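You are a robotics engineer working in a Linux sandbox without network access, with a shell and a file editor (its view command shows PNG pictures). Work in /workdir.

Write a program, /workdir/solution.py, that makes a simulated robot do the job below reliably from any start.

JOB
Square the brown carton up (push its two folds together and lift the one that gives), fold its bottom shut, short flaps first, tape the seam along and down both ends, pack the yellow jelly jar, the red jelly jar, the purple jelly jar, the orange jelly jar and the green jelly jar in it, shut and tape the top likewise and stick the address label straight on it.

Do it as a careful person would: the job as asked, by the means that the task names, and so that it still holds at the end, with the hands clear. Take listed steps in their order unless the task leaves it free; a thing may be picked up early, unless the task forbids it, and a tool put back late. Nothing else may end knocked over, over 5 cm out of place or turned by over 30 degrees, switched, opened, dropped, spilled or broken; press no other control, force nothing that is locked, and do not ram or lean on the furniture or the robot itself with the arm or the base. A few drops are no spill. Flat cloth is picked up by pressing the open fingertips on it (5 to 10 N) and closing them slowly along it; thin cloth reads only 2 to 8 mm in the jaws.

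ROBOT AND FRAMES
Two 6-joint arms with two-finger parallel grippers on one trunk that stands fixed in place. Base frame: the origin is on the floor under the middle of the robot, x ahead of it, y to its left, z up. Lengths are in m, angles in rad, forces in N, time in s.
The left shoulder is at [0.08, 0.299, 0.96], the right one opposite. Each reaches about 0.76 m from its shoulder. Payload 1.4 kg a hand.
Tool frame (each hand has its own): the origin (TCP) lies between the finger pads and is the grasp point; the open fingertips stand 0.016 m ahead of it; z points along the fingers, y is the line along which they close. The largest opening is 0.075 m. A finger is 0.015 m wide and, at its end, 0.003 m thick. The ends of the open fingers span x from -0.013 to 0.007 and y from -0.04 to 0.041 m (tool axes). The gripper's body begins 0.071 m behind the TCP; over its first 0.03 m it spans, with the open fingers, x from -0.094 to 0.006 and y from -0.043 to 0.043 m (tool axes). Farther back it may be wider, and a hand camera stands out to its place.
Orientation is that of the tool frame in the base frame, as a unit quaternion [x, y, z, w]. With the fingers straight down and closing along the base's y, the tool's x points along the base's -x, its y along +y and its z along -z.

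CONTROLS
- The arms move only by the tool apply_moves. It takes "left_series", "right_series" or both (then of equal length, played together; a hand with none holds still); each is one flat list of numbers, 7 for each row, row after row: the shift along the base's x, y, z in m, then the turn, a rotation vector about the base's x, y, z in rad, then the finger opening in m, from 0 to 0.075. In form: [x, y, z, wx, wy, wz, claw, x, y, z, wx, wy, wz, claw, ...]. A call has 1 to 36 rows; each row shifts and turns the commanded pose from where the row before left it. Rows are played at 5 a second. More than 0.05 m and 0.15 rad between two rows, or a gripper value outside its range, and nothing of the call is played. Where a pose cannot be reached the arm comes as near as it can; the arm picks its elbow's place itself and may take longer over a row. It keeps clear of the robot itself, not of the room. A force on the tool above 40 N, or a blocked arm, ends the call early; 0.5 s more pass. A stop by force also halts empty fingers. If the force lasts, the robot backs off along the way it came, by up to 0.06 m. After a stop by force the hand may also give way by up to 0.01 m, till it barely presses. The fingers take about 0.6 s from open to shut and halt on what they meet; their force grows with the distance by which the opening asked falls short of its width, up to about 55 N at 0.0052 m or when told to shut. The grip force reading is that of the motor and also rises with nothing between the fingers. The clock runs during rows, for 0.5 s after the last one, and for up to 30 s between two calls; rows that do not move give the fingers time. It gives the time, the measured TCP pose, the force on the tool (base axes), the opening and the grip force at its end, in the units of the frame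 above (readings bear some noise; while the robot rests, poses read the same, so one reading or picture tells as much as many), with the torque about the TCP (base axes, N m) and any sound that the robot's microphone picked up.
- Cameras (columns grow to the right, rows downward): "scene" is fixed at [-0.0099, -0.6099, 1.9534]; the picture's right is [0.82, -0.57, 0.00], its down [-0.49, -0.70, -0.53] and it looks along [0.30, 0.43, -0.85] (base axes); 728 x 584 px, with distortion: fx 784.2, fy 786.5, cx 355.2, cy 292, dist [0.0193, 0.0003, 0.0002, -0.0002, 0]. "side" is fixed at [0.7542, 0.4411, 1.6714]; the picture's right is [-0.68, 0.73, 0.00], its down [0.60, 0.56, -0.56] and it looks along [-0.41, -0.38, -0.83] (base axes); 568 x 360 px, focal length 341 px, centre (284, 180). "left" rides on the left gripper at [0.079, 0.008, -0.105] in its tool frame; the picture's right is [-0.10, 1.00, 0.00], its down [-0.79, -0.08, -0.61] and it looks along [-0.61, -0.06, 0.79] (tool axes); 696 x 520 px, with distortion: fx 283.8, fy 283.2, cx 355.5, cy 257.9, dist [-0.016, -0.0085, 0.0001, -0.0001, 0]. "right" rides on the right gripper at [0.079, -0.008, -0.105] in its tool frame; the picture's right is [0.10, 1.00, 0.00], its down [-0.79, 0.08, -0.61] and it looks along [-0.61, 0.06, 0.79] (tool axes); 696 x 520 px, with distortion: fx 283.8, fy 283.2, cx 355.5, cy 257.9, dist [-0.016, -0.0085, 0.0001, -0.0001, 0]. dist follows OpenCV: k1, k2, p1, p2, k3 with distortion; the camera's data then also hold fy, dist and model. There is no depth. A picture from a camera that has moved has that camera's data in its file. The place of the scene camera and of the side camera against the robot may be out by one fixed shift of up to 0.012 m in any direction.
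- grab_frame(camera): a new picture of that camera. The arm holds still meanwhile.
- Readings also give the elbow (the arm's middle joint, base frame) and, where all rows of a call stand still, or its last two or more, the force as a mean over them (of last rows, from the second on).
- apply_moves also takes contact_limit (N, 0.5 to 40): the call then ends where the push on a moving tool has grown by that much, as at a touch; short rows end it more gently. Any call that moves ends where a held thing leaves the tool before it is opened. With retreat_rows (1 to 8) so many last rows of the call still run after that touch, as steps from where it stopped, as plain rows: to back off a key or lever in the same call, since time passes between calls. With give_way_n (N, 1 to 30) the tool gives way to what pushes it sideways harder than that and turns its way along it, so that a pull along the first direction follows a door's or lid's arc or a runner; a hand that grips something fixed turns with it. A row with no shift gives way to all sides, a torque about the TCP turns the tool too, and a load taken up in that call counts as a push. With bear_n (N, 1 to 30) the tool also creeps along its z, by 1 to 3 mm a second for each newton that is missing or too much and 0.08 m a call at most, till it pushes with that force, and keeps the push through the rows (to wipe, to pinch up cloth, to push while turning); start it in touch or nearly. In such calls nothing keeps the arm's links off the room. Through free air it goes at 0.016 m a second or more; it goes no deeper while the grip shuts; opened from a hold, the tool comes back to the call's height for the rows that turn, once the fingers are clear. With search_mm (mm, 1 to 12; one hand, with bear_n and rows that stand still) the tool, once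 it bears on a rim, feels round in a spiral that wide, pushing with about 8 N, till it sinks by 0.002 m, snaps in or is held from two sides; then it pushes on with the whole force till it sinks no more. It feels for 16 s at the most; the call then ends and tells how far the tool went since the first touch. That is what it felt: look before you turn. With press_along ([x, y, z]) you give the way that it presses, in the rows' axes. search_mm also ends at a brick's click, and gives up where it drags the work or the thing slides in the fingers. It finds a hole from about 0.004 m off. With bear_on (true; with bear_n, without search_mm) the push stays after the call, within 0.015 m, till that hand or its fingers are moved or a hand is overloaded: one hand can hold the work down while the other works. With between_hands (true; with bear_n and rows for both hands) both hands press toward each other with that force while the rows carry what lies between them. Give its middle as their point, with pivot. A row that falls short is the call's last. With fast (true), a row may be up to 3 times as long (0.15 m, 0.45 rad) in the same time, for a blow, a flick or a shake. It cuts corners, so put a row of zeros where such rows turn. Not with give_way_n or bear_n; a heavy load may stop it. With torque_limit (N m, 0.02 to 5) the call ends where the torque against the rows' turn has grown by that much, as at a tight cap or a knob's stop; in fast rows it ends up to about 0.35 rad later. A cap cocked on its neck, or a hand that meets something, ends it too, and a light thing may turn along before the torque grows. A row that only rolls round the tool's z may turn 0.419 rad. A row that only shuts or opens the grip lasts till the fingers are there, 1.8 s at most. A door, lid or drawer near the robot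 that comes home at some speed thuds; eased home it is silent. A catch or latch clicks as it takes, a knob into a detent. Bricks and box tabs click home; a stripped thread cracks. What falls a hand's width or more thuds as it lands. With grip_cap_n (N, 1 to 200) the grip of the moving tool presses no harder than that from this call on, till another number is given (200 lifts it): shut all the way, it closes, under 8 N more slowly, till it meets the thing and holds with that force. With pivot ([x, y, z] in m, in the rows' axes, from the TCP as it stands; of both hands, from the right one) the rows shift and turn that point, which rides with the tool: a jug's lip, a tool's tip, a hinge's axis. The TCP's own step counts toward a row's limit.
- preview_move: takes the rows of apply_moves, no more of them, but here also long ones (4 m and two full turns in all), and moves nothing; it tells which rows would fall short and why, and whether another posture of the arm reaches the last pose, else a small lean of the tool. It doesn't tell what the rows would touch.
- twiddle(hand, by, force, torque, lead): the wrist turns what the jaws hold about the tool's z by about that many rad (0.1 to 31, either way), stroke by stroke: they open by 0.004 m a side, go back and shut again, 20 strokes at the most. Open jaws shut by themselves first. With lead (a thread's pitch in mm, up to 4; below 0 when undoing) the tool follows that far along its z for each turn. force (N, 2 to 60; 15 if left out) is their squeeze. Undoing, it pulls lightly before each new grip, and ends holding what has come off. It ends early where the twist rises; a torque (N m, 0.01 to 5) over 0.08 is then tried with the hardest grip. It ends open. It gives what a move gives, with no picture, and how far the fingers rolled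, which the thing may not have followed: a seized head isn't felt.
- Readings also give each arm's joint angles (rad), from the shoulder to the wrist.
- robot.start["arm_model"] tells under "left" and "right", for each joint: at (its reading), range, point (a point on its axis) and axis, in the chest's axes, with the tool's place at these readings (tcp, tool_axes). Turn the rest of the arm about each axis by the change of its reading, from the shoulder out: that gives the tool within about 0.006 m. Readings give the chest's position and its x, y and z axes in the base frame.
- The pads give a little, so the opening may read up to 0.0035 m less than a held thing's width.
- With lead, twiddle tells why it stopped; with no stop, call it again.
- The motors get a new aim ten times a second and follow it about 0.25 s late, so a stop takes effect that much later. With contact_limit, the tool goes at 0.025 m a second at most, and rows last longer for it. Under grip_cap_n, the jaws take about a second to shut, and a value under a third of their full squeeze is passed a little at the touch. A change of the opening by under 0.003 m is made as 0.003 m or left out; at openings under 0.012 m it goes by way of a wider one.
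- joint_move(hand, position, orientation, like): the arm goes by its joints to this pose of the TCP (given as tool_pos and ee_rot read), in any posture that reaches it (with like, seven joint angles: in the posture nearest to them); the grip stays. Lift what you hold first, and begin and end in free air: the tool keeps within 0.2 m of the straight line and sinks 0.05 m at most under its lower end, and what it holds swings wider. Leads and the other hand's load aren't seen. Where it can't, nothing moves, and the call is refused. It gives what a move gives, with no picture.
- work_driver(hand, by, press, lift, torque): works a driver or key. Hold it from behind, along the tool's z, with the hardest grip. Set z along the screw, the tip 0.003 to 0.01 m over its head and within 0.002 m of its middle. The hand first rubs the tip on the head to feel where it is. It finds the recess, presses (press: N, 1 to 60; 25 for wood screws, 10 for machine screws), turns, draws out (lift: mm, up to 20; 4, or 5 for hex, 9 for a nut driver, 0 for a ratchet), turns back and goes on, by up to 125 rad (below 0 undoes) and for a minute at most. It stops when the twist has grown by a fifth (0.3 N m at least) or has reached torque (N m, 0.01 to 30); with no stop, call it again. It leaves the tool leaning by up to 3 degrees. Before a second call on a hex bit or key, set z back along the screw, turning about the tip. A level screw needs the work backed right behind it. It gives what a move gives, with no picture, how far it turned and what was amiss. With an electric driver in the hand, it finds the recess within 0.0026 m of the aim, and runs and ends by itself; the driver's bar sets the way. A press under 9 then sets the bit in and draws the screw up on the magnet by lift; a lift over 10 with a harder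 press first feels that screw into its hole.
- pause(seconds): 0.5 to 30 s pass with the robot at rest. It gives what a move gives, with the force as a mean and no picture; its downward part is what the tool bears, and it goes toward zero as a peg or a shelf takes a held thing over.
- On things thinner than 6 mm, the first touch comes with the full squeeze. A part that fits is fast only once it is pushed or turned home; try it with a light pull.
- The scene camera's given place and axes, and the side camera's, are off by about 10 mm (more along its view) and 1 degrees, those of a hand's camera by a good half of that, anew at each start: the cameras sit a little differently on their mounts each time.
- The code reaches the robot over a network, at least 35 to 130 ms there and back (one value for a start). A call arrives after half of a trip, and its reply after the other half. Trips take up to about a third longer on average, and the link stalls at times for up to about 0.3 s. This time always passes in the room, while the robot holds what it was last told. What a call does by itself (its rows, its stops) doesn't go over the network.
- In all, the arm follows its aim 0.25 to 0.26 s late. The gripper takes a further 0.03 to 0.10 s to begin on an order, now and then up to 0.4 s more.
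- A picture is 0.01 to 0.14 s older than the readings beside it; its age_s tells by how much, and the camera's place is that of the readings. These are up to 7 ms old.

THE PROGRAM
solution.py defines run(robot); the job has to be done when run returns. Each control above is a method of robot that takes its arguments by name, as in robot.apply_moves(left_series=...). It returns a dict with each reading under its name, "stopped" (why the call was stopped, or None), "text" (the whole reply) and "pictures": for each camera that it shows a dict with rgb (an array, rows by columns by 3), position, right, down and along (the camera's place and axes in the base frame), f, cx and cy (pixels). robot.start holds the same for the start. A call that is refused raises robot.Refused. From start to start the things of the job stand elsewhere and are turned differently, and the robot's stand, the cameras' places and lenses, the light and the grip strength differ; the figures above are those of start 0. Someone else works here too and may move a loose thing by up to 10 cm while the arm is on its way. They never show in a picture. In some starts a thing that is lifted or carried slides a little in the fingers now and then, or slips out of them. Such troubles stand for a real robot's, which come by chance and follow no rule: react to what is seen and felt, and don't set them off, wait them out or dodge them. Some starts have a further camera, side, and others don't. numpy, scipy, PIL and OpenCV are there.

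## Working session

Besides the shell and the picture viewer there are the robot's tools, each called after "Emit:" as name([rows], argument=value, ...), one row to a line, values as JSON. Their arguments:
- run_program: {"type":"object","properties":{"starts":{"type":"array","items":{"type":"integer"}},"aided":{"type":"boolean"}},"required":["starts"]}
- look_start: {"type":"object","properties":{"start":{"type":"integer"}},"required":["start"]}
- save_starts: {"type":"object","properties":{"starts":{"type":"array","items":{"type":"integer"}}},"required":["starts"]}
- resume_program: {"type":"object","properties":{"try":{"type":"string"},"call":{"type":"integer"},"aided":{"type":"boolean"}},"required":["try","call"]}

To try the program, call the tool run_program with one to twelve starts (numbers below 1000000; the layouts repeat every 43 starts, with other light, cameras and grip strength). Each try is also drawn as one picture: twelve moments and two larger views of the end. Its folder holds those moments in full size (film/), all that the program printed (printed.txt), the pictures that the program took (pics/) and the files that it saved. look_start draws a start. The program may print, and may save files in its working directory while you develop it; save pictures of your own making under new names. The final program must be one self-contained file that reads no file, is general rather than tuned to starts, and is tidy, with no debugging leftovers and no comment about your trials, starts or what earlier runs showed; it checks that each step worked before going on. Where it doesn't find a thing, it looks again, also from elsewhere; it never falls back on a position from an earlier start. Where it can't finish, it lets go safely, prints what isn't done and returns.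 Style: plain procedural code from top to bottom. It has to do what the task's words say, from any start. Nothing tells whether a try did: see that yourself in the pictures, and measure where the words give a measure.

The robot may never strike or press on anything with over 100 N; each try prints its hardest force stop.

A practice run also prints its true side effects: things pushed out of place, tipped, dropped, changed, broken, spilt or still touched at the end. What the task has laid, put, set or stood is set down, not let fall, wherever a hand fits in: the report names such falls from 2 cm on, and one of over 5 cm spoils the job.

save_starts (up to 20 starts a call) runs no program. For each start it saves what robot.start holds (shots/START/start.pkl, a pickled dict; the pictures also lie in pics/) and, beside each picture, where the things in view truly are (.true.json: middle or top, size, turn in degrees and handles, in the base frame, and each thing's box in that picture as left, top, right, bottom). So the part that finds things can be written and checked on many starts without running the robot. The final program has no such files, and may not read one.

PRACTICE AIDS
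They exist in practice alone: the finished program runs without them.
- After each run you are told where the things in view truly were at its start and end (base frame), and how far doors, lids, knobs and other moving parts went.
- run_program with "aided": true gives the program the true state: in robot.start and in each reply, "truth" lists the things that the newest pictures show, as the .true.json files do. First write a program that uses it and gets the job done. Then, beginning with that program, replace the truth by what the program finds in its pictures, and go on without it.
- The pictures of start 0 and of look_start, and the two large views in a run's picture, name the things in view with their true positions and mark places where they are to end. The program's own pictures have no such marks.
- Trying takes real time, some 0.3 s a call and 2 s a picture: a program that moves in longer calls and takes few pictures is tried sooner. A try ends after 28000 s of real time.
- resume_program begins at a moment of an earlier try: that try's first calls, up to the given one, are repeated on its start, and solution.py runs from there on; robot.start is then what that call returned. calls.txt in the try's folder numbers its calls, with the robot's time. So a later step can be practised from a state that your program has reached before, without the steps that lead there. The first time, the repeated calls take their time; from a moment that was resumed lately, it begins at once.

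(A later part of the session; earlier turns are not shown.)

```bash
cd /workdir && cat src/a_base.py src/p_job.py
```

```text
from contextlib import suppress
from types import SimpleNamespace

import cv2
import numpy as np
from scipy import ndimage
from scipy.linalg import block_diag
from scipy.optimize import least_squares
from scipy.sparse import coo_matrix
from scipy.sparse.csgraph import connected_components
from scipy.spatial.distance import cdist
from scipy.spatial.transform import Rotation

LEFT, RIGHT, SCENE = "left", "right", "scene"
HANDS = (LEFT, RIGHT)
SIDE, OTHER = {LEFT: 1.0, RIGHT: -1.0}, {LEFT: RIGHT, RIGHT: LEFT}
EX, EY, EZ = np.eye(3)
rad = np.radians


# ---------------------------------------------------------------- small geometry

def vec(*values):
    return np.array(values, float)


def unit(v):
    return np.asarray(v, float) / np.linalg.norm(v)


def turn(rotvec):
    return Rotation.from_rotvec(rotvec).as_matrix()


def rotvec(R):
    return Rotation.from_matrix(R).as_rotvec()


def rot_x(a):
    c, s = np.cos(a), np.sin(a)
    return np.array([[1, 0, 0], [0, c, -s], [0, s, c]])


def rot_y(a):
    c, s = np.cos(a), np.sin(a)
    return np.array([[c, 0, s], [0, 1, 0], [-s, 0, c]])


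def rot_z(a):
    c, s = np.cos(a), np.sin(a)
    return np.array([[c, -s, 0], [s, c, 0], [0, 0, 1]])


def yaw_of(R):
    return np.degrees(np.arctan2(R[1, 0], R[0, 0]))


def tool_axes(z, x):
    """Tool orientation with the fingers along z and the camera's side toward x."""
    z = unit(z)
    x = unit(np.asarray(x, float) - z * np.dot(x, z))
    return np.column_stack([x, np.cross(z, x), z])


def pointing(yaw=0.0, tilt=0.0, roll=0.0):
    """Fingers down, tilted outward along the heading yaw, then rolled (degrees)."""
    return rot_z(rad(yaw)) @ rot_y(-rad(tilt)) @ np.diag([-1.0, 1.0, -1.0]) @ rot_z(-rad(roll))


# ---------------------------------------------------------------- arm kinematics
# Joints: base yaw, shoulder, elbow, wrist pitch, wrist yaw, roll.

ARM_BASE = {LEFT: vec(0.06, 0.3, 0.96), RIGHT: vec(0.06, -0.3, 0.96)}
SHOULDER, UPPER_ARM, FOREARM, WRIST = 0.02, 0.264, vec(0.245, 0, 0.06), 0.074
WRIST_TO_TCP = vec(0.044, 0, 0.1663)
TOOL_AT_ZERO = rot_y(np.pi / 2)
JOINT_LOW = vec(-2.5, -1.536, 0.035, -1.536, -1.536, -2.059)
JOINT_HIGH = vec(2.5, 2.059, 3.054, 1.536, 1.536, 2.059)
BACKLASH = rad([0.135, 0, 0, 0, 0.03, 0.035])
STIFFNESS, LEVERS = vec(80, 80, 80, 10, 10, 10), vec(0.6, 0.6, 0.55, 0.26, 0.19, 0.08)
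FLEX = rad([0.03, 0.03, 0.025, 0.25, 0.65, 0.3])
MOST_GIVE, STRETCHED = 0.095, 0.54
WIDE, TIP, NO_PUSH, NO_LOAD = 0.075, vec(0, 0, 0.016), np.zeros(6), (0.0, np.zeros(3))


def links(hand, q):
    """Shoulder, elbow and wrist with the axes of the links that follow them, then the tool's pose."""
    A = rot_z(q[0])
    shoulder, upper = ARM_BASE[hand] + A[:, 0] * SHOULDER, A @ rot_y(q[1])
    elbow, fore = shoulder + upper[:, 2] * UPPER_ARM, upper @ rot_y(q[2] - np.pi / 2)
    wrist, last = elbow + fore @ FOREARM, fore @ rot_y(q[3])
    R = last @ rot_z(q[4]) @ rot_x(q[5]) @ TOOL_AT_ZERO
    return (shoulder, upper), (elbow, fore), (wrist, last), (wrist + last[:, 0] * WRIST + R @ WRIST_TO_TCP, R)


def forward(hand, q):
    return links(hand, q)[3]


def inverse(hand, p, R):
    """Joint angles for a pose, and by how much the arm could still stretch."""
    w = p - R @ WRIST_TO_TCP - ARM_BASE[hand]
    yaw = np.arctan2(w[1], w[0])
    M = rot_z(-yaw) @ R @ TOOL_AT_ZERO.T
    side = np.arcsin(np.clip(M[1, 0], -1, 1))
    pitch = (np.arctan2(-M[2, 0], M[0, 0]) + np.pi / 2) % (2 * np.pi) - np.pi / 2
    N = (rot_y(pitch) @ rot_z(side)).T @ M
    out = np.hypot(w[0], w[1]) - WRIST * np.cos(pitch) - SHOULDER
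    up = w[2] + WRIST * np.sin(pitch)
    a, b, d = UPPER_ARM, np.linalg.norm(FOREARM), np.hypot(out, up)
    shoulder = np.pi / 2 - np.arctan2(up, out) - np.arccos(np.clip((a * a + d * d - b * b) / (2 * a * d), -1, 1))
    elbow = np.arccos(np.clip((d * d - a * a - b * b) / (2 * a * b), -1, 1)) + np.arctan2(FOREARM[2], FOREARM[0])
    q = vec(yaw, shoulder, elbow, pitch - shoulder - elbow + np.pi / 2, side, np.arctan2(N[2, 1], N[1, 1]))
    return q, a + b - d


def joint_readings(hand, reply):
    j, s = reply[hand + "_joint angles"], SIDE[hand]
    return vec(-s * j[0], j[1], j[3], j[4], s * (j[5] - np.pi / 2), -s * j[6])


def sag(q):
    """How far the links hang behind their motors under the arm's own weight."""
    forearm = q[1] + q[2] - np.pi / 2
    pitch = forearm + q[3]
    on_yaw = -0.48 * np.sin(pitch) * np.sin(q[4])
    on_pitch = np.cos(pitch) * (1.14 + 0.48 * np.cos(q[4]))
    on_elbow = on_pitch + 20.3 * (rot_y(forearm) @ FOREARM)[0]
    on_shoulder = on_elbow + 8.5 * np.sin(q[1])
    return rad([0, 0.3 + 0.03 * on_shoulder, 0.15 + 0.025 * on_elbow, 0.25 * on_pitch + 0.15 * np.tanh(on_pitch / 0.03),
                0.65 * on_yaw + 0.06 * np.tanh(on_yaw / 0.03), 0])


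# ---------------------------------------------------------------- cameras

def lens(picture):
    K = np.array([[picture["f"], 0, picture["cx"]], [0, picture.get("fy", picture["f"]), picture["cy"]], [0, 0, 1]])
    return K, np.array(picture.get("dist", np.zeros(5)), float)


def camera_axes(picture):
    return Rotation.from_matrix(np.column_stack([picture["right"], picture["down"], picture["along"]])).as_matrix()


def normalised(picture, pixels):
    K, dist = lens(picture)
    xy = cv2.undistortPoints(np.asarray(pixels, float).reshape(-1, 1, 2), K, dist).reshape(-1, 2)
    return np.column_stack([xy, np.ones(len(xy))])


def features(picture):
    grey = cv2.createCLAHE(2.0, (6, 6)).apply(cv2.cvtColor(picture["rgb"], cv2.COLOR_RGB2GRAY))
    mask = np.full(grey.shape, 255, np.uint8)
    fingers = np.array([[-105, -55], [-55, -55], [-60, 100], [50, 100], [45, -55], [95, -55],
                        [235, 110], [205, 400], [-235, 400], [-255, 110]])
    cv2.fillPoly(mask, [(fingers * picture["f"] / 284 + [picture["cx"], picture["cy"]]).astype(np.int32)], 0)
    points, descriptors = cv2.SIFT_create(1800, contrastThreshold=0.02).detectAndCompute(grey, mask)
    if len(points) < 10:
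        return np.zeros((0, 3)), np.zeros((0, 128), np.float32)
    return normalised(picture, [k.pt for k in points]), np.sqrt(descriptors / descriptors.sum(1, keepdims=True))


def matches(a, b):
    """Index pairs of the features that two pictures share and that fit one rigid motion."""
    if min(len(a[0]), len(b[0])) < 10:
        return []
    likeness = a[1] @ b[1].T
    rows, best = np.arange(len(likeness)), likeness.argmax(1)
    mutual = likeness.argmax(0)[best] == rows
    first = likeness[rows, best].copy()
    likeness[rows, best] = 0
    keep = np.flatnonzero(mutual & (1 - first < 0.6 * (1 - likeness.max(1))))
    if len(keep) < 15:
        return []
    _, fits = cv2.findEssentialMat(a[0][keep, :2], b[0][best[keep], :2], np.eye(3), cv2.RANSAC, 0.999, 0.003, 400)
    if fits is None or fits.sum() < 12:
        return []
    return [(k, best[k]) for k in keep[fits[:, 0] > 0]]


def tracks(views):
    """For each feature seen in several views: its ray in each view, and which views show it."""
    found = [features(v) for v in views]
    first = np.cumsum([0] + [len(f[0]) for f in found])
    links = np.array([(first[i] + a, first[j] + b) for i in range(len(views)) for j in range(i)
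                      for a, b in matches(found[i], found[j])], int).reshape(-1, 2)
    count, track = connected_components(coo_matrix((np.ones(len(links)), links.T), (first[-1], first[-1])), False)
    view = np.repeat(np.arange(len(views)), np.diff(first))
    rays, seen = np.ones((count, len(views), 3)), np.zeros((count, len(views)), int)
    rays[track, view] = np.vstack([f[0] for f in found])
    np.add.at(seen, (track, view), 1)
    keep = (seen.max(1) == 1) & (seen.sum(1) >= 2)
    return rays[keep], seen[keep] > 0


def hand_camera_pose(view, errors):
    """True place and axes of a hand's camera, given that arm's twelve errors."""
    q = view["joints"]
    p, R = forward(view["hand"], q + sag(q) + view["slack"] + errors[:6])
    return p + R @ (view["mount"][0] + errors[6:9]), R @ turn(errors[9:12]) @ view["mount"][1]


def solve_errors(views):
    """Bundle adjustment: the joint offsets and camera mounts under which all shared features line up."""
    n = len(views)
    rays, seen = tracks(views)
    spread = np.r_[np.tile(np.r_[rad([2, 0.2, 0.2, 4, 4, 3]), [0.004] * 3, rad([0.5] * 3)], 2),
                   np.tile([0.0003] * 3 + [0.001] * 3, n)]

    def poses(x):
        out = [hand_camera_pose(v, x[:12] if v["hand"] == LEFT else x[12:24]) for v in views]
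        own = x[24:].reshape(n, 6)
        return np.array([c for c, _ in out]) + own[:, :3], turn(own[:, 3:]) @ np.array([A for _, A in out])

    x = np.zeros(len(spread))
    for step, scale in enumerate(np.repeat([20, 8, 3, 1.5, 1.0, 0.7, 0.7], 4)):
        place, axes = poses(x)
        if step <= 16 and step % 4 == 0:
            d = np.einsum("nij,pnj->pni", axes, rays / np.linalg.norm(rays, axis=2, keepdims=True))
            across = (np.eye(3) - d[..., None] * d[..., None, :]) * seen[..., None, None]
            points = np.linalg.solve(across.sum(1) + 1e-9 * np.eye(3), (across @ place[..., None]).sum(1))[..., 0]
        offset = points[:, None] - place
        local = np.einsum("nji,pnj->pni", axes, offset)
        depth = np.maximum(local[..., 2:], 0.05)
        miss = 284 * (local[..., :2] / depth - rays[..., :2])
        size = np.linalg.norm(miss, axis=2)
        ahead = ~(seen & (local[..., 2] < 0.08)).any(1, keepdims=True)
        w = seen * ahead / np.hypot(scale, size)
        by_point = 284 * (w[..., None] / depth)[..., None] * (
            axes.transpose(0, 2, 1)[:, :2] - (local[..., :2] / depth)[..., None] * axes[:, None, :, 2])
        by_pose = np.concatenate([-by_point, np.cross(by_point, offset[:, :, None])], 3)
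        miss *= w[..., None]
        slack = np.linalg.inv(np.einsum("pnki,pnkj->pij", by_point, by_point) + 0.25 * np.eye(3))
        shared = np.einsum("pnki,pnkj->pnij", by_pose, by_point).reshape(len(rays), 6 * n, 3)
        pull = np.einsum("pnki,pnk->pi", by_point, miss)
        H = block_diag(*np.einsum("pnki,pnkj->nij", by_pose, by_pose)) - np.tensordot(shared @ slack, shared, ([0, 2], [0, 2]))
        g = np.einsum("pnki,pnk->ni", by_pose, miss).ravel() - np.einsum("pai,pi->a", shared @ slack, pull)
        chain = np.eye(6 * n, len(x), 24)
        for k in range(24):
            p, A = poses(x + 1e-5 * (np.arange(len(x)) == k))
            chain[:, k] = np.column_stack([p - place, rotvec(A @ axes.transpose(0, 2, 1))]).ravel() / 1e-5
        H = chain.T @ H @ chain + np.diag(spread ** -2)
        dx = -np.linalg.solve(H, chain.T @ g + x / spread ** 2)
        x += dx
        points -= np.einsum("pij,pj->pi", slack, pull + np.einsum("pai,a->pi", shared, chain @ dx))
    return {LEFT: x[:12], RIGHT: x[12:24]}


# ---------------------------------------------------------------- after a trouble

def back_off(hand):
    """Takes the hand off the work; it lets go of all but a thing that it carries."""
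    if S.grip[hand] and not (holds_gun(hand) or holds_jar(hand) or S.grip[hand].name == LABEL):
        S.things[S.grip[hand].name] = S.taken_from[S.grip[hand].name]
        unhold(hand)
    ease(hand)
    if not S.grip[hand] and holds(hand, -1, 1):
        move(hand, *[pose(hand, claw=opening(hand) + 0.015)] * 3)
    p, R = where(hand)
    inside = S.box and S.box.stance == STANDING and (abs(tip_in(S.box, hand)[:2]) < (HALF_LENGTH, HALF_WIDTH)).all()
    if inside or S.grip[hand]:
        shift(hand, max(0.08, S.box.middle[2] + 0.13 - p[2]) * EZ, speed=0.08)
    else:
        shift(hand, 0.06 * unit(EZ - 2 * R[:, 2]), speed=0.08)


def put_back(hand):
    if S.grip[hand].name == GUN:
        put_gun_back()
    elif S.grip[hand].name in JARS:
        stand_jar(hand, S.taken_from[S.grip[hand].name].p)
    elif S.grip[hand].name != LABEL:
        put_jar(hand, S.taken_from[S.grip[hand].name].p, S.taken_from[S.grip[hand].name].R)


def withdraw():
    """Empties the hands and takes them out of the way, as far as that can be done."""
    for hand in HANDS:
        with suppress(Trouble):
            back_off(hand)
    for hand in sorted(HANDS, key=lambda h: bool(S.grip[h])):
        with suppress(Trouble):
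            if S.grip[hand]:
                put_back(hand)
            rest(hand)


def short_flaps_covered():
    return S.box.flaps[NEAR_FLAP] > 15 or S.box.flaps[FAR_FLAP] > 22


def see_carton_anew():
    """Bent flaps that no tape holds have sprung half way up, but the short ones may be wedged, or lie under the long ones."""
    loose = S.box.stance == STANDING and not S.tape_holds
    if loose:
        expect(flaps=S.bent * (0.55, 0.55, 0.5, 0.5))
    see_carton(0.015, 6, 8 * (S.box.skew > 10), (10 + S.bent * (0.11, 0.11, 0.02, 0.02)) * loose)
    if loose and short_flaps_covered():
        expect(flaps=[86, 86, *S.box.flaps[2:]])
        see_carton(0.005, 2, 2, (0, 0, 4, 4))


def persist(step, *arguments):
    """Does a step; after a trouble it takes the hands away, looks at the carton again and tries anew."""
    for S.attempt in range(7):
        try:
            if S.attempt and S.box:
                see_carton_anew()
            return step(*arguments)
        except (Trouble, ValueError) as trouble:
            print(f"{step.__name__.replace('_', ' ')}: {trouble}")
            withdraw()
    raise Trouble("a step failed again and again")


# ---------------------------------------------------------------- the job

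def square_carton():
    if S.box.skew < 25:
        clear_the_way()
        open_up()
    if S.box.stance == LYING:
        stand_up()


def fold_short_flaps():
    lean = S.box.flaps[FAR_FLAP]
    hold_far_flap(False)
    if S.box.skew < 80:
        square_up()
    else:
        travel(LEFT, before_flap(LEFT_FLAP, *LEFT_TOUCH))
        see_carton(0.005, 2)
    bend_left_flap()
    draw_into_place()
    change_holding_hand(lean)
    fold_right_flap()
    straddle_short_flaps()


def fold_shut():
    """Goes on from wherever the flaps stand."""
    if not S.tape_holds:
        covered = short_flaps_covered()
        draw_into_place(covered)
        if not covered:
            fold_short_flaps()
        elif S.box.flaps[NEAR_FLAP] < 15:
            press_short_flaps()
        if S.box.flaps[NEAR_FLAP] < 35:
            bend_long_flaps()
        else:
            fold_near_flap()
        shut_far_flap()
        unfold(LEFT, NEAR_FLAP, *NEAR_TOUCH)
    shut_near_flap()


def shut_and_tape():
    if RIGHT in S.untaped:
        put_gun_back()
        fold_shut()
        tape_right_half()
        S.untaped.remove(RIGHT)
        lift_off(LEFT)
        rest(LEFT)
    if LEFT in S.untaped:
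        tape_left_half()
        S.untaped.remove(LEFT)
        rest(RIGHT)
    put_gun_back()
    rest(RIGHT)
    expect(flaps=[90] * 4)
    see_carton(0.005, 2, 2)
    S.untaped = {hand for hand in HANDS if tape_missing(hand)}
    if S.untaped:
        raise Trouble("the tape does not cover the seam")


def turn_over():
    if S.box.under < 45:
        push_away()
        tip_over()
    if S.box.stance == LYING:
        stand_up()
        let_go_of_flap(RIGHT)
    if S.box.under < 45:
        raise Trouble("the carton is still upside down")
    S.untaped, S.tape_holds, S.bent = set(HANDS), False, np.zeros(4)
    expect(flaps=[0] * 4, skew=90)
    rest(RIGHT)


def stick_label():
    if not (S.grip[LEFT] or S.label_on):
        if S.attempt:
            S.things.pop("feeder", None)
            seek(LABEL)
        push_away()
        push_to_the_left()
        turn_for_label()
        make_room_for_label()
        take_label()
    if not S.label_on:
        lay_label()
    wipe_label()


STEPS = [("finding the things", survey), ("squaring the carton up", square_carton), ("shutting and taping the bottom", shut_and_tape),
         ("turning the carton over", turn_over), *[(f"packing the {name} jar", pack_jar, name) for name in JARS],
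         ("shutting and taping the top", shut_and_tape), ("sticking the label on", stick_label)]


def run(robot):
    begin(robot)
    for done, (title, *step) in enumerate(STEPS):
        note("STEP", done, title)
        try:
            persist(*step)
        except Trouble:
            print("Not done: " + ", ".join(title for title, *_ in STEPS[done:]))
            return
    print("The carton is packed, taped and labelled.")
```

```bash
cd /workdir && cat src/c_room.py src/d_carton.py src/g_plan.py src/h_look.py
```

```text
# ---------------------------------------------------------------- keeping clear
# The arms are balls (x, y, z, radius); everything else is boxes (middle, axes, half sizes).

def balls(*rows):
    return np.array(rows, float).reshape(-1, 4)


UPPER_BALLS = balls(*[(0, 0, z, 0.045) for z in (0.09, 0.15, 0.21, 0.264)])
FORE_BALLS = balls(*[(x, 0, 0.06, 0.036) for x in (0.03, 0.08, 0.13, 0.18)])
WRIST_BALLS = balls((0, 0.015, 0, 0.04), (0, -0.015, 0, 0.04), (0.03, 0, 0.06, 0.03), (WRIST, 0, 0.07, 0.04))
LINK_BALLS = len(UPPER_BALLS) + len(FORE_BALLS) + len(WRIST_BALLS)
PALM_BALLS = balls(*[(x, y, -0.058, 0.02) for x in (-0.01, -0.044, -0.078) for y in (-0.028, 0.028)],
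                   *[(-0.044, 0, z, 0.036) for z in (-0.09, -0.125, -0.16, -0.185)],
                   (0.015, 0, -0.112, 0.012), (0.045, 0, -0.112, 0.012), (0.085, 0.01, -0.112, 0.024), (0.085, -0.01, -0.112, 0.024))
FINGER_BALLS = balls((0, 0.002, 0.011, 0.006), *[(x, 0.006, -0.004, 0.008) for x in (0.001, -0.014, -0.029)],
                     *[(x, 0.01, -0.022, 0.012) for x in (-0.003, -0.027, -0.05)],
                     *[(x, 0.015, -0.039, 0.016) for x in (-0.007, -0.04, -0.074)])
ROBOT_BOXES = [(vec(0, 0, 0.76), np.eye(3), vec(0.158, 0.41, 0.108)), (vec(-0.02, 0, 1.1), np.eye(3), vec(0.1, 0.12, 0.3))]


def placed(group, p, R):
    return np.column_stack([group[:, :3] @ R.T + p, group[:, 3]])


def arm_balls(hand, q, claw):
    finger = FINGER_BALLS + (0, claw / 2, 0, 0)
    tool = np.vstack([PALM_BALLS, finger, finger * (1, -1, 1, 1), S.held[hand]])
    return np.vstack([placed(g, *frame) for g, frame in zip((UPPER_BALLS, FORE_BALLS, WRIST_BALLS, tool), links(hand, q))])


def pose_balls(hand, waypoint):
    return arm_balls(hand, inverse(hand, *waypoint[:2])[0], waypoint[2])


def gaps(group, boxes, others=balls()):
    """For each ball, its distance from the nearest box or other ball."""
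    gap = np.full(group.shape[:-1], 1.0)
    for middle, axes, half in boxes:
        out = abs((group[..., :3] - middle) @ axes) - half
        gap = np.minimum(gap, np.linalg.norm(np.maximum(out, 0), axis=-1) + np.minimum(out.max(-1), 0))
    if len(others):
        apart = cdist(group[..., :3].reshape(-1, 3), others[:, :3]) - others[:, 3]
        gap = np.minimum(gap, apart.min(1).reshape(gap.shape))
    return gap - group[..., 3]


def slab(top, beyond=-1.0):
    return vec(beyond + 1, 0, top - 0.5), np.eye(3), vec(1, 2, 0.5)


def other_arm(hand):
    """Its links count as thicker than they are, as the robot keeps them well apart."""
    group = pose_balls(OTHER[hand], S.aim[OTHER[hand]])
    group[:LINK_BALLS, 3] += 0.025
    return group


def steps_between(corners, step):
    return np.vstack([np.linspace(a, b, 2 + int(abs(b - a).max() / step))[1:] for a, b in zip(corners, corners[1:])])


def route(hand, goal):
    """Joint angles of a short way to the goal on which every part of the arm keeps or gains room."""
    def sweep(way):
        """The arm's balls along a way, and their room from the arm's own base and from each group of obstacles."""
        swept = np.array([arm_balls(hand, q, claw) for q in way])
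        ahead = np.einsum("nbi,in->nb", swept[..., :2] - ARM_BASE[hand][:2], [np.cos(way[:, 0]), np.sin(way[:, 0])])
        from_base = np.where(np.arange(swept.shape[1]) < LINK_BALLS, 1, ahead - swept[..., 3] - 0.052)
        return swept[..., :3], np.array([from_base, *(gaps(swept, *group) for group in groups)])

    def cost(vias):
        corners = np.vstack([ends[0], vias, ends[1]])
        swept, room = sweep(steps_between(corners, 0.09))
        away = np.linalg.norm(swept[:, None] - at_ends, axis=3)
        need = np.minimum(0.03, (room_at_ends[:, None] - 0.006 + 0.15 * away).min(2))
        return np.maximum(need - room, 0).max((1, 2)).sum(), abs(np.diff(corners, axis=0)).max(1).sum()

    claw = max(goal[2], S.aim[hand][2])
    ends = np.array([inverse(hand, *w[:2])[0] for w in (S.aim[hand], goal)])
    groups = [([slab(S.table + CLUTTER, 0.26), slab(S.table + 0.3, BACK)], balls()), (ROBOT_BOXES, balls()),
              (carton_boxes(), balls()), ([], other_arm(hand))]
    at_ends, room_at_ends = sweep(ends)
    low, high = limits(hand, 0.15) + S.errors[hand][:6]
    best = np.linspace(*ends, 4)[1:3]
    lack, length = cost(best)
    chance = np.random.default_rng(int(S.reply["time_s"]))
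    for attempt in range(1500):
        if (attempt == 0 or attempt > 40) and lack < (0.001 if attempt < 500 else 0.008):
            break
        change = chance.normal(0, chance.choice([0.04, 0.12, 0.35]), (2, 6)) * chance.integers(0, 2, (2, 6))
        trial = np.clip(best + (change[0] if attempt % 3 == 0 else change), low, high)
        result = cost(trial)
        if 100 * result[0] + result[1] < 100 * lack + length:
            best, (lack, length) = trial, result
    if lack > 0.012:
        raise Trouble(f"no free way for the {hand} arm")
    return np.vstack([ends[0], best, ends[1]])


def travel(hand, goal, speed=0.25):
    """Takes the hand through free air to a pose."""
    if hand in S.adrift:
        S.adrift.discard(hand)
        command_anew(hand, *aim_here(hand))
    way = steps_between(route(hand, reachable(hand, goal)), 0.12)
    S.trim[hand] = np.zeros(6)
    claws = np.where(np.arange(len(way)) < len(way) // 2, max(goal[2], S.aim[hand][2]), goal[2])
    move(hand, *[(*forward(hand, q), claw, NO_PUSH) for q, claw in zip(way, claws)], speed=speed)


# ---------------------------------------------------------------- the carton's shape
# Its frame: u along the seam, w across it, z out of the opening that is worked on, origin in that opening's middle.
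# Flaps, in this order: at -u, +u (the short ones), -w, +w (the long ones); they stand at 0 and lie shut at 90 degrees.

HALF_LENGTH, HALF_WIDTH, WALL, FLAP, CARD = 0.11, 0.075, 0.101, 0.076, 0.0035
CLUTTER, BACK = 0.075, 0.7
LYING, STANDING = 90, 0


def carton(x, y, table, yaw, skew, flaps, stance, under):
    """The carton at rest on the table, with its walls and flaps as boxes."""
    across = vec(np.cos(rad(skew)), np.sin(rad(skew)), 0)
    aslant = vec(across[1], -across[0], 0)
    parts = []
    for k, (to, along, half, out) in enumerate([(-HALF_LENGTH * EX, across, HALF_WIDTH, -aslant), (HALF_LENGTH * EX, across, HALF_WIDTH, aslant),
                                                (-HALF_WIDTH * across, EX, HALF_LENGTH, -EY), (HALF_WIDTH * across, EX, HALF_LENGTH, EY)]):
        sunk = CARD * (k < 2)
        parts.append((to + out * CARD / 2 - EZ * WALL / 2, (along, EZ, out), (half, WALL / 2 - sunk)))
        for up, a, hinge in ((EZ, rad(flaps[k]), 0), (-EZ, rad(under), WALL)):
            lies, face = up * np.cos(a) - out * np.sin(a), out * np.cos(a) + up * np.sin(a)
            parts.append((to - EZ * hinge - up * sunk + face * CARD / 2 + lies * FLAP / 2, (along, lies, face), (half - 0.003, FLAP / 2)))
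    axes = rot_z(rad(yaw)) @ rot_x(rad(stance))
    height = CARD + (HALF_WIDTH * across[1] if stance == LYING else WALL + (FLAP - CARD) * (under < 45))
    middle = vec(x, y, table + height)
    boxes = [(middle + axes @ m, axes @ np.array(A).T, vec(*half, CARD / 2)) for m, A, half in parts]
    return SimpleNamespace(middle=middle, axes=axes, table=table, yaw=yaw, skew=skew, flaps=np.array(flaps, float),
                           stance=stance, under=under, boxes=boxes)


def body(box):
    return box.middle - box.axes[:, 2] * WALL / 2


def carton_boxes():
    return S.box.boxes if S.box else []


# ---------------------------------------------------------------- choosing poses

def frame(middle, axes):
    return SimpleNamespace(middle=middle, axes=axes)


def on(base, tip, R, claw=0.0, push=(0, 0, 0)):
    """A waypoint in a frame such as the carton's: the fingertips' place, the hand's axes, its opening and its push."""
    R = base.axes @ R
    return base.middle + base.axes @ tip - R @ TIP, R, claw, np.r_[base.axes @ push, 0, 0, 0]


def tip_in(base, hand):
    p, R = where(hand)
    return (p + R @ TIP - base.middle) @ base.axes


def backed(waypoint, by):
    p, R, claw, _ = waypoint
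    return p - by * R[:, 2], R, claw, NO_PUSH


def thing_boxes(*but):
    return [box for name, known in S.things.items() if name not in but for box in known.boxes]


def edge_balls(*cartons):
    edges = np.vstack([box_edges(box.boxes)[0] for box in cartons])
    return np.c_[edges, np.zeros(len(edges))]


def room_for(group):
    """The least gap between these balls and the things on the table."""
    near = [box for box in thing_boxes() if cdist([box[0]], group[:, :3]).min() < np.linalg.norm(box[2]) + 0.05]
    return gaps(group, near).min()


def room_on_way(frames):
    """The least room that the carton has when it is carried through these frames."""
    shape = placed(edge_balls(S.box), -S.box.middle @ S.box.axes, S.box.axes.T)
    return room_for(np.vstack([placed(shape, base.middle, base.axes) for base in frames]))


def spare(hand, waypoints, boxes=(), others=balls(), back=0.0):
    """How well the arm fits at these poses, and on the way in from that far back: 1 is amply, below 0 not at all."""
    least = min(min(reserve(hand, *w[:2]) for w in waypoints) / 0.12, 1)
    if least < 0:
        return least - 10
    group = np.array([pose_balls(hand, w) for w in [*waypoints, backed(waypoints[0], back)]])
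    room = gaps(group, [*boxes, *ROBOT_BOXES, slab(S.table - 0.005), slab(S.table + 0.3, BACK + 0.03)], others)
    return min(least, (room / np.minimum(0.4 * group[..., 3], 0.01)).min())


def choose(options, worth, enough=0.8):
    """The first option that is good enough, or else the best one, with its worth."""
    best = (None, -np.inf)
    for option in options:
        value = worth(option)
        if value > best[1]:
            best = (option, value)
        if value >= enough:
            break
    return best


# ---------------------------------------------------------------- looking

CAMERAS, USUAL_TABLE, LEAST_TABLE = (LEFT, RIGHT, SCENE), 0.735, {LEFT: 0.41, RIGHT: 0.55}


def rest_pose(hand, aside=0.28):
    """Out of the way, with the camera on the working place."""
    return vec(0.28, aside * SIDE[hand], S.table + 0.27), pointing(-45 * SIDE[hand], 22)


def rest(*hands, aside=0.28):
    for hand in hands:
        travel(hand, pose(hand, *rest_pose(hand, aside), 0.0 if S.grip[hand] else WIDE))


def look_around():
    """Pictures from many sides, taken with the hands that hold nothing."""
    views = []
    for hand in (h for h in HANDS if not busy(h)):
        for entry in SURVEY[1:7]:
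            if spare(hand, [survey_pose(hand, *entry)], carton_boxes(), other_arm(hand)) >= 1:
                with suppress(Trouble):
                    travel(hand, survey_pose(hand, *entry))
                    views.append(look(hand))
        rest(hand)
    return views + [look(SCENE)]


def survey():
    S.table = USUAL_TABLE
    views = calibrate()
    for _ in range(2):
        S.box = S.box or find_flat_carton(views, S.table, 0.01)
        S.table = S.box.table if S.box else S.table
        for name in (GUN, LABEL, "green", "purple", "red", "yellow", "orange"):
            found = S.things.get(name) or find_thing(views, name)
            if found:
                S.things[name] = found
        missing = [called(name) for name in (GUN, LABEL, *JARS) if name not in S.things] + ["carton"] * (not S.box)
        if not missing:
            break
        views += [v for v in look_around() if v["hand"] in HANDS]
    else:
        raise Trouble("not found: " + ", ".join(missing))
    S.reach = {h: max(LEAST_TABLE[h], *(SIDE[h] * S.things[name].p[1] for name in JARS)) for h in HANDS}
    rest(*HANDS)
    place_scene_camera(look(SCENE))


def other_stances(box):
    """How the carton may have come to rest instead, as long as it is empty."""
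    if box.skew < 25 or any(S.packed.values()):
        return []
    taped = box.under > 45 or S.tape_holds
    shapes = [(0, LYING, 90 * taped), (0, STANDING, 90 * taped)] + [(90, STANDING, 0)] * taped
    return [carton(*(body(box) - rot_z(rad(box.yaw))[:, 1] * WALL / 2 * (stance == LYING))[:2], box.table, box.yaw, box.skew, [flaps] * 4, stance, under)
            for flaps, stance, under in shapes if (stance, under) != (box.stance, box.under)]


def see_carton(place=0.008, yaw=3, skew=0, flaps=0, cameras=CAMERAS):
    """Brings what is known of the carton up to date; tells how far it is from where it was thought to be."""
    def moved():
        return np.linalg.norm(box.middle - S.box.middle) + 0.1 * abs(rad(box.yaw - S.box.yaw))

    expect(table=S.table)
    S.views = [look(c) for c in cameras]
    box, score = follow_carton(S.views, S.box, place, yaw, skew, flaps)
    if score < 0.42:
        S.views = [look(c) for c in CAMERAS]
        box, score = max([(box, score)] + [follow_carton(S.views, guess, 0.05, 15, 2 * skew, 2 * np.asarray(flaps))
                                           for guess in [S.box, *other_stances(S.box)]], key=lambda fit: fit[1])
    if score < (0.33 if moved() < 0.025 else 0.42):
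        raise Trouble("the carton is not to be seen")
    distance, S.box = moved(), box
    return distance


def expect(**changes):
    """Notes what a step should have done to the carton."""
    box = S.box
    S.box = carton(**{**dict(x=box.middle[0], y=box.middle[1], table=box.table, yaw=box.yaw, skew=box.skew, flaps=box.flaps,
                             stance=box.stance, under=box.under), **changes})
```

```bash
cd /workdir && cat src/i_open.py src/k_carry.py
```

```text
# ---------------------------------------------------------------- squaring the carton up
# The lying carton's level frame: origin on the table at the near end of the right wall's lower crease, x into the carton, y to the left.

TABLE_EDGE = 0.335
LIP, PIN, PUSHER, FOLD_ARC, OVERBEND, SPRUNG_BACK = -FLAP, 0.09, -0.0635, 0.145, 110, 43
WORKING_PLACES = [(0.42, 0.025, -118), (0.412, 0.015, -117), (0.405, 0.005, -115), (0.4, -0.005, -113)]
SQUARING_PLACES = [(0.395, -0.02, -110), (0.39, -0.035, -107)]
# Standing the carton up: the shares of the way, of a detour and of the tilt, and the gap under it.
SWING = [(0, 0, 1, 0.003), (0.1, 0.5, 0.85, 0.03), (0.4, 1, 0.55, 0.035), (0.8, 1, 0.2, 0.035), (1, 1, 0, 0.03), (1, 0, 0, 0.012), (1, 0, 0, -0.001)]


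def ground(box):
    axes = rot_z(rad(box.yaw + 90))
    return frame(vec(*box.boxes[6][0][:2], box.table) - axes @ vec(WALL / 2, HALF_LENGTH, 0), axes)


def lying(floor, skew):
    middle = floor.middle + floor.axes[:, 1] * (HALF_LENGTH - HALF_WIDTH * np.cos(rad(skew)))
    return carton(*middle[:2], floor.middle[2], yaw_of(floor.axes) - 90, skew, [0] * 4, LYING, 0)


FLAT_SHAPE, OPENING_SHAPE = (edge_balls(*[lying(frame(0 * EZ, np.eye(3)), skew) for skew in skews]) for skews in ([2], [2, 90, OVERBEND]))


def pin_pose(floor, tilt, inside, z, push=(0, 0, 0)):
    return on(floor, (LIP + inside, PIN, z), pointing(0, tilt, -90), 0.0, push)


def fold_pose(floor, R, angle, push=(0, 0, 0), off=0.0):
    a = rad(angle)
    return on(floor, (PUSHER, -0.011 - off - FOLD_ARC * np.cos(a), max(0.007, FOLD_ARC * np.sin(a) - 0.003)), R, 0.0, push)


def opening_hands(floor):
    """The left hand's tilt and the right hand's axes for opening the carton there, and how well all of it fits."""
    boxes, free = thing_boxes(), room_for(placed(OPENING_SHAPE, floor.middle, floor.axes)) / 0.01
    if free < -0.8:
        return None, None, free - 5
    tilt, left = choose((36, 44), lambda t: spare(LEFT, [pin_pose(floor, t, 0, 0.004)], boxes))
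    if left < -0.8:
        return None, None, left - 5
    pinning = pose_balls(LEFT, pin_pose(floor, tilt, 0, 0.004))
    R, right = choose([pointing(h, t, -90) for h, t in ((95, 40), (105, 36), (115, 36), (80, 36), (100, 28))], lambda R: min(
        spare(RIGHT, [fold_pose(floor, R, 0, off=0.02), fold_pose(floor, R, 0), fold_pose(floor, R, 60)], boxes, pinning),
        spare(RIGHT, [fold_pose(floor, R, OVERBEND)], boxes, pinning - (0, 0, 0, 0.012))))
    return tilt, R, min(free, left, right, flap_grip(lying(floor, SPRUNG_BACK))[1] if right > -0.8 else right)


EARLY, DETOURS = np.vstack([0 * EZ, CORNERS[1:-1]]), (0, 0.05, -0.05, 0.1, -0.1)


def way_to_room():
    """The flat carton's level frames on the way to the nearest place where there is room to open it; none if it lies there."""
    def moved(by):
        Q = rot_z(by[2] * rad(500))
        return frame(middle + by * (1, 1, 0) + Q @ (start.middle - middle), Q @ start.axes)

    def way(by, detours, ample):
        ways = [[moved(by * s + s * (1 - s) * detour) for s in (0.2, 0.4, 0.6, 0.8, 1)] for detour in detours]
        return choose(ways, lambda floors: room_for(np.vstack([placed(FLAT_SHAPE, f.middle, f.axes) for f in floors[:-1]])), ample)

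    def worth(by):
        floor = moved(by)
        on_table = min((floor.middle + floor.axes @ (LIP, y, 0))[0] + slack - TABLE_EDGE for y, slack in ((PIN, 0), (-0.15, 0.04)))
        value = on_table / 0.01 + 0.8 + (not by.any())
        value = min(value, opening_hands(floor)[2] + 0.3 * (not by.any())) if value > -0.8 else value - 5
        tried.append((value, by))
        return value - 20 * (value > -0.8 and way(by, by * EARLY, enough)[1] < enough)

    start, middle, enough, tried = ground(S.box), S.box.middle * (1, 1, 0), min(0.003, room_for(edge_balls(S.box)) - 0.002), []
    options = [0.02 * vec(x, y, a) for x in range(-6, 7) for y in range(-6, 10) for a in range(-4, 5)]
    by, value = choose(sorted(options, key=np.linalg.norm), worth)
    if value < 0.5:
        finer = [near + 0.007 * d for _, near in sorted(tried, key=lambda t: -t[0])[:12] for d in (*CORNERS, *np.eye(3), *-np.eye(3))]
        by, value = choose([by, *finer], worth)
    note("slide", by * (1, 1, 500), round(value, 2))
    if not by.any() or value <= -0.8:
        return []
    detours = [*(by * EARLY), *(vec(x * by[0], y, a) for x in (0, 1, -1) for y in DETOURS for a in DETOURS)]
    floors, room = way(by, detours, 0.015)
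    note("way", round(room, 3), round(way(by, by * EARLY, enough)[1], 3))
    return [start, *floors]


def slide_carton(floors):
    """Slides the flat carton under a fingertip of each hand, unless it has been moved meanwhile; it stops where the carton sticks."""
    def hands(floor, up, push=0, coming_from=None):
        waypoints = {}
        for hand, y in ((LEFT, 0.16), (RIGHT, -0.08)):
            tip = vec(-0.02, y, 0.011 + up)
            came = tip - (coming_from.middle + coming_from.axes @ tip - floor.middle) @ floor.axes if coming_from else 0 * EZ
            drag = 0.5 * came / max(np.linalg.norm(came), 0.005)
            waypoints[hand] = on(floor, tip, pointing(-25 * SIDE[hand], 18, -60 * SIDE[hand]), 0.0, push * (drag - EZ))
        return waypoints

    for hand, waypoint in hands(floors[0], 0.035).items():
        travel(hand, waypoint)
    if see_carton(0.006, 2) > 0.02:
        return
    together(hands(floors[0], -0.002), hands(floors[0], 0, 4), speed=0.06)
    for last, floor in zip(floors, floors[1:]):
        together(*[hands(floor, 0, 4, last)] * 2, speed=0.06)
        note("leg", *[(miss(h)[:2] * 1000).round() for h in HANDS], [force(h)[2].round() for h in HANDS])
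        if max(map(off_aim, HANDS)) > 0.02:
            break
    else:
        together(hands(floor, 0, 4), speed=0.06)
        settle(*HANDS, within=0.003, most=3)
    ease(*HANDS)
    together(hands(floor, 0.05), speed=0.1)
    S.box = lying(floor, 2)
    if see_carton(0.012, 4) > 0.02:
        see_things(GUN, LABEL)


def pin_lip(floor, tilt):
    """Sets the left fingertips on the strip of the lower layer that stands out from under the upper one; tells if they are on it."""
    move(LEFT, pin_pose(floor, tilt, 0.02, 0.022), pin_pose(floor, tilt, 0.02, 0.012, (0, 0, -4)), speed=0.04)
    top = tip_in(floor, LEFT)[2]
    move(LEFT, pin_pose(floor, tilt, 0.02, top + 0.01), pin_pose(floor, tilt, -0.008, top + 0.01), pin_pose(floor, tilt, -0.008, top - 0.004), speed=0.06)
    settle(LEFT, within=0.001)
    move(LEFT, pin_pose(floor, tilt, 0.003, top - 0.004), pin_pose(floor, tilt, 0.009, top - 0.01), speed=0.015)
    push_with(LEFT, floor.axes @ (1, 0, -6))
    note("lip", top * 1000, tip_in(floor, LEFT) * 1000)
    return 0.005 < top - tip_in(floor, LEFT)[2] < 0.0092


def open_carton():
    """Holds the lower layer down and pushes the right fold up and over, so that the creases keep the carton open."""
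    floor = ground(S.box)
    tilt, R, fit = opening_hands(floor)
    if fit < -0.8:
        raise Trouble("there is no room to open the carton")
    travel(LEFT, pin_pose(floor, tilt, -0.01, 0.045))
    travel(RIGHT, backed(fold_pose(floor, R, 0, off=0.015), 0.05))
    moved = see_carton(0.004, 1)
    S.table, floor = S.box.table, ground(S.box)
    if moved < 0.015 and pin_lip(floor, tilt):
        push_with(LEFT, floor.axes @ (3, 0, -20))
        see_carton(0.004, 1)
        floor = ground(S.box)
        move(RIGHT, fold_pose(floor, R, 0, off=0.005), speed=0.08)
        settle(RIGHT)
        move(RIGHT, fold_pose(floor, R, 0, off=-0.011), speed=0.02)
        move_both({RIGHT: [fold_pose(floor, R, 0, (0, 8, -1))], LEFT: [pose(LEFT, push=floor.axes @ (3, -4, -20))]})
        move(RIGHT, *[fold_pose(floor, R, a, (0, 8, 0)) for a in (6, 12, 20, 30, 40)], speed=0.04)
        note("fold", tip_in(floor, RIGHT) * 1000, force(RIGHT), tsum())
        move(RIGHT, *[fold_pose(floor, R, a, (0, f, 0)) for a, f in ((50, 7), (65, 5), (80, 5), (95, 5), (OVERBEND, 5))], speed=0.08)
        note("fold", tip_in(floor, RIGHT) * 1000, force(RIGHT), tsum())
        move(RIGHT, *[fold_pose(floor, R, a, (0, f, 0)) for a, f in ((100, 2), (85, 0), (70, 0), (50, 0))], fold_pose(floor, R, 45, off=0.05), speed=0.1)
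    ease(LEFT)
    move(LEFT, pin_pose(floor, tilt, -0.02, 0.025), pin_pose(floor, tilt, -0.04, 0.06), speed=0.06)
    rest(LEFT)
    views = [look(camera) for camera in CAMERAS]
    S.box, _ = max((follow_carton(views, lying(floor, skew), 0.01, 3, spread, 2) for skew, spread in ((SPRUNG_BACK, 8), (2, 0))), key=lambda fit: fit[1])


def open_up():
    for _ in range(4):
        for _ in range(3):
            floors = way_to_room()
            if not floors:
                break
            slide_carton(floors)
        open_carton()
        if S.box.skew > 25:
            return
    raise Trouble("the carton does not open")


def flap_pose(base, skew, u, tilt, droop=0, claw=0.05):
    """The right hand on the long flap at +w, its jaws turned out of the flap's plane by droop."""
    place = vec(HALF_WIDTH * np.cos(rad(skew)) + u, HALF_WIDTH * np.sin(rad(skew)) + CARD / 2, FLAP - 0.017)
    return base.middle + base.axes @ place, base.axes @ rot_x(-rad(droop)) @ pointing(180, tilt), claw, NO_PUSH


def flap_grip(box):
    """The grip on the lying carton's upper flap as (place along it, tilt, droop), and how well it fits."""
    return choose([(0.025, tilt, droop) for droop in (12, 20, 30) for tilt in (40, 30, 50)],
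                  lambda grip: spare(RIGHT, [flap_pose(box, box.skew, *grip)], thing_boxes(), back=0.05))


def aloft(box, over, yaw, pitch, gap):
    """The carton's frame, tipped by pitch from standing, with its body over a place and its lowest corner by gap above the table."""
    corners = (np.vstack([m + (CORNERS * half) @ A.T for m, A, half in box.boxes]) - box.middle) @ box.axes
    axes = rot_z(rad(yaw)) @ rot_x(rad(pitch))
    return frame(vec(*(over + axes[:, 2] * WALL / 2)[:2], S.table + gap - (corners @ axes[2]).min()), axes)


def check_flap(hand):
    if not holds_flap(hand):
        raise Trouble(f"the {hand} hand has no hold of its flap")


def upright(place, skew=90):
    """The standing carton with its far wall where that of the squared carton at this place is."""
    middle = vec(*place[:2], 0) + rot_z(rad(place[2])) @ (HALF_WIDTH * vec(-np.cos(rad(skew)), 1 - np.sin(rad(skew)), 0))
    return carton(*middle[:2], S.table, place[2], skew, [0] * 4, STANDING, 90)


def working_place(skew):
    """The middle and the yaw that let both hands work on the standing carton, and leave room for it as long as it is askew."""
    place, _ = choose(WORKING_PLACES + SQUARING_PLACES * int(skew < 70), lambda at: min(
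        room_for(edge_balls(upright(at))), 0.008 + room_for(edge_balls(upright(at, skew))) if skew < 70 else 1), 0.02)
    return upright(place, skew).middle * (1, 1, 0), place[2]


def stand_up():
    """Takes the lying carton by its upper flap, swings it under the hand and sets it down on its far end; the hand keeps hold."""
    def swing(aside):
        return [aloft(box, body(box) + share * (goal - body(box)) + away * aside, box.yaw + share * (yaw - box.yaw), pitch * (90 - droop), gap)
                for share, away, pitch, gap in SWING]

    grip, _ = flap_grip(S.box)
    travel(RIGHT, backed(flap_pose(S.box, S.box.skew, *grip), 0.05))
    see_carton(0.004, 1, 2, 2, (RIGHT, SCENE))
    box, (u, tilt, droop), relaxed = S.box, grip, min(S.box.skew + 6, 90)
    goal, yaw = working_place(relaxed)
    note("place", *goal[:2], yaw)
    move(RIGHT, flap_pose(box, box.skew, *grip), speed=0.08)
    shift(RIGHT, 0.008 * EZ, speed=0.02, claw=0.0)
    shift(RIGHT, 0.012 * EZ, speed=0.03)
    check_flap(RIGHT)
    steps, _ = choose([swing(aside * vec(-0.4, -1, 0)) for aside in (0, 0.02, 0.04, 0.06)], lambda steps: room_on_way(steps[1:5]), 0.025)
    note("swing", _)
    path = [flap_pose(step, box.skew, u, tilt, claw=0.0) for step in steps]
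    move(RIGHT, *path[:-1], speed=0.1)
    settle(RIGHT)
    move(RIGHT, path[-1], speed=0.03)
    check_flap(RIGHT)
    expect(x=goal[0], y=goal[1], yaw=yaw, stance=STANDING, skew=relaxed)
    see_carton(0.008, 3, 8 if box.skew < 70 else 3, 4)


# ---------------------------------------------------------------- carrying things

GUN_NOSE = balls((-0.035, 0.02, 0, 0.028), (0, 0, 0.015, 0.013), (0, 0, -0.015, 0.013), (-0.005, 0.045, 0, 0.026))
GUN_BALLS = np.vstack([GUN_NOSE, balls(*[(x, 0.0335, 0, 0.017) for x in (-0.275, -0.25, -0.225, -0.2, -0.175)]),
                       np.c_[circle(ROLL, 0.028, 6)[0], [0.028] * 6]])
BODIES = {GUN: (GUN_BALLS, 3.7, vec(-0.114, 0.044, 0)), LABEL: (balls(), 0.0, 0 * EZ),
          **{name: (balls((0, 0, 0.024, 0.025), (0, 0, 0.042, 0.025)), 1.2, 0.03 * EZ) for name in JARS},
          **{FALLEN[name]: (balls((-0.009, 0, 0, 0.025), (0.009, 0, 0, 0.025)), 1.2, 0 * EZ) for name in JARS}}


def hold(hand, name, p, R):
    """Notes how a thing lies in the hand."""
    place, axes = where(hand)
    S.grip[hand] = grip = SimpleNamespace(name=name, p=(p - place) @ axes, R=axes.T @ R)
    shape, weight, middle = BODIES[name]
    S.held[hand], S.load[hand] = placed(shape, grip.p, grip.R), (weight, grip.p + grip.R @ middle)
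    S.things.pop(name, None)


def unhold(hand):
    S.grip[hand], S.held[hand], S.load[hand] = None, balls(), NO_LOAD


def held_pose(hand):
    p, R = where(hand)
    return p + R @ S.grip[hand].p, R @ S.grip[hand].R


def bring(hand, p, R, push=0 * EZ):
    """The waypoint that puts the held thing at this pose, where it pushes with its origin."""
    axes = R @ S.grip[hand].R.T
    place = p - axes @ S.grip[hand].p
    return place, axes, S.aim[hand][2], np.r_[push, np.cross(p - place - axes @ TIP, push)]


def called(name):
    return name + " jar" * (name not in (GUN, LABEL))


def seek(name):
    """Looks for a thing all over the table, and stands it up if it is a jar that has fallen over."""
    forms = [name, FALLEN[name]] if name in JARS else [name]
    for form in forms:
        S.things.pop(form, None)
    views = look_around()
    found = {form: find_thing(views, form) for form in forms}
    form = max(forms, key=lambda f: found[f].score if found[f] else 0)
    if not found[form]:
        raise Trouble(f"the {called(name)} is not to be seen")
    S.things[form] = found[form]
    if form != name:
        right_jar(name)


def see_things(*names):
    """Brings their places up to date from the last pictures, where those show them."""
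    for name in names:
        old = S.things.pop(name)
        S.things[name] = find_thing(S.views, name, old) or old


def see_thing(name, hand):
    """Looks at a thing from close by; tells if it is where it was thought to be."""
    old = S.things.pop(name)
    found = find_thing([look(hand), look(SCENE)], name, old)
    if not found:
        seek(name)
        return False
    S.things[name] = found
    note("thing", name, herr(name, found.p, found.R))
    return np.linalg.norm(found.p - old.p) + 0.15 * np.linalg.norm(rotvec(found.R @ old.R.T)) < 0.015


def has_moved(name, hand):
    old, views = S.things[name].p, [look(hand), look(SCENE)]
    score, p, _ = fit_thing(views, name, old, 0)
    note("close", name, round(score, 2), round(lid_bonus(views, name, p), 2), (p - old) * 1000)
    return score + max(lid_bonus(views, name, p), 0) < 0.4 or np.linalg.norm((p - old)[:2]) > 0.01


def approach(hand, name, grip_on, back):
    """Brings the open hand before a thing, which may have been moved meanwhile, and gives the pose for gripping it."""
    if name not in S.things:
        seek(name)
    for _ in range(4):
        travel(hand, backed(grip_on(S.things[name]), back))
        if see_thing(name, hand):
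            S.taken_from[name], goal = S.things[name], grip_on(S.things[name])
            if np.linalg.norm(rotvec(goal[1] @ S.aim[hand][1].T)) > 0.25:
                travel(hand, backed(goal, back))
            return goal
    raise Trouble(f"the {called(name)} does not keep its place")


def close(hand):
    move(hand, *[pose(hand, claw=0.0)] * 3)


def set_down(hand, p, R, claw):
    """Lowers the held thing till it stands, and opens the hand."""
    move(hand, bring(hand, p + 0.012 * EZ, R), speed=0.08)
    settle(hand, within=0.002, most=4)
    move(hand, bring(hand, p - 0.002 * EZ, R), speed=0.03)
    note("down", miss(hand)[:3] * 1000, force(hand), herr(S.grip[hand].name, *held_pose(hand)))
    S.things[S.grip[hand].name] = thing(S.grip[hand].name, p, R)
    unhold(hand)
    move(hand, *[S.aim[hand]] * 2, *[pose(hand, claw=claw)] * 3)
```

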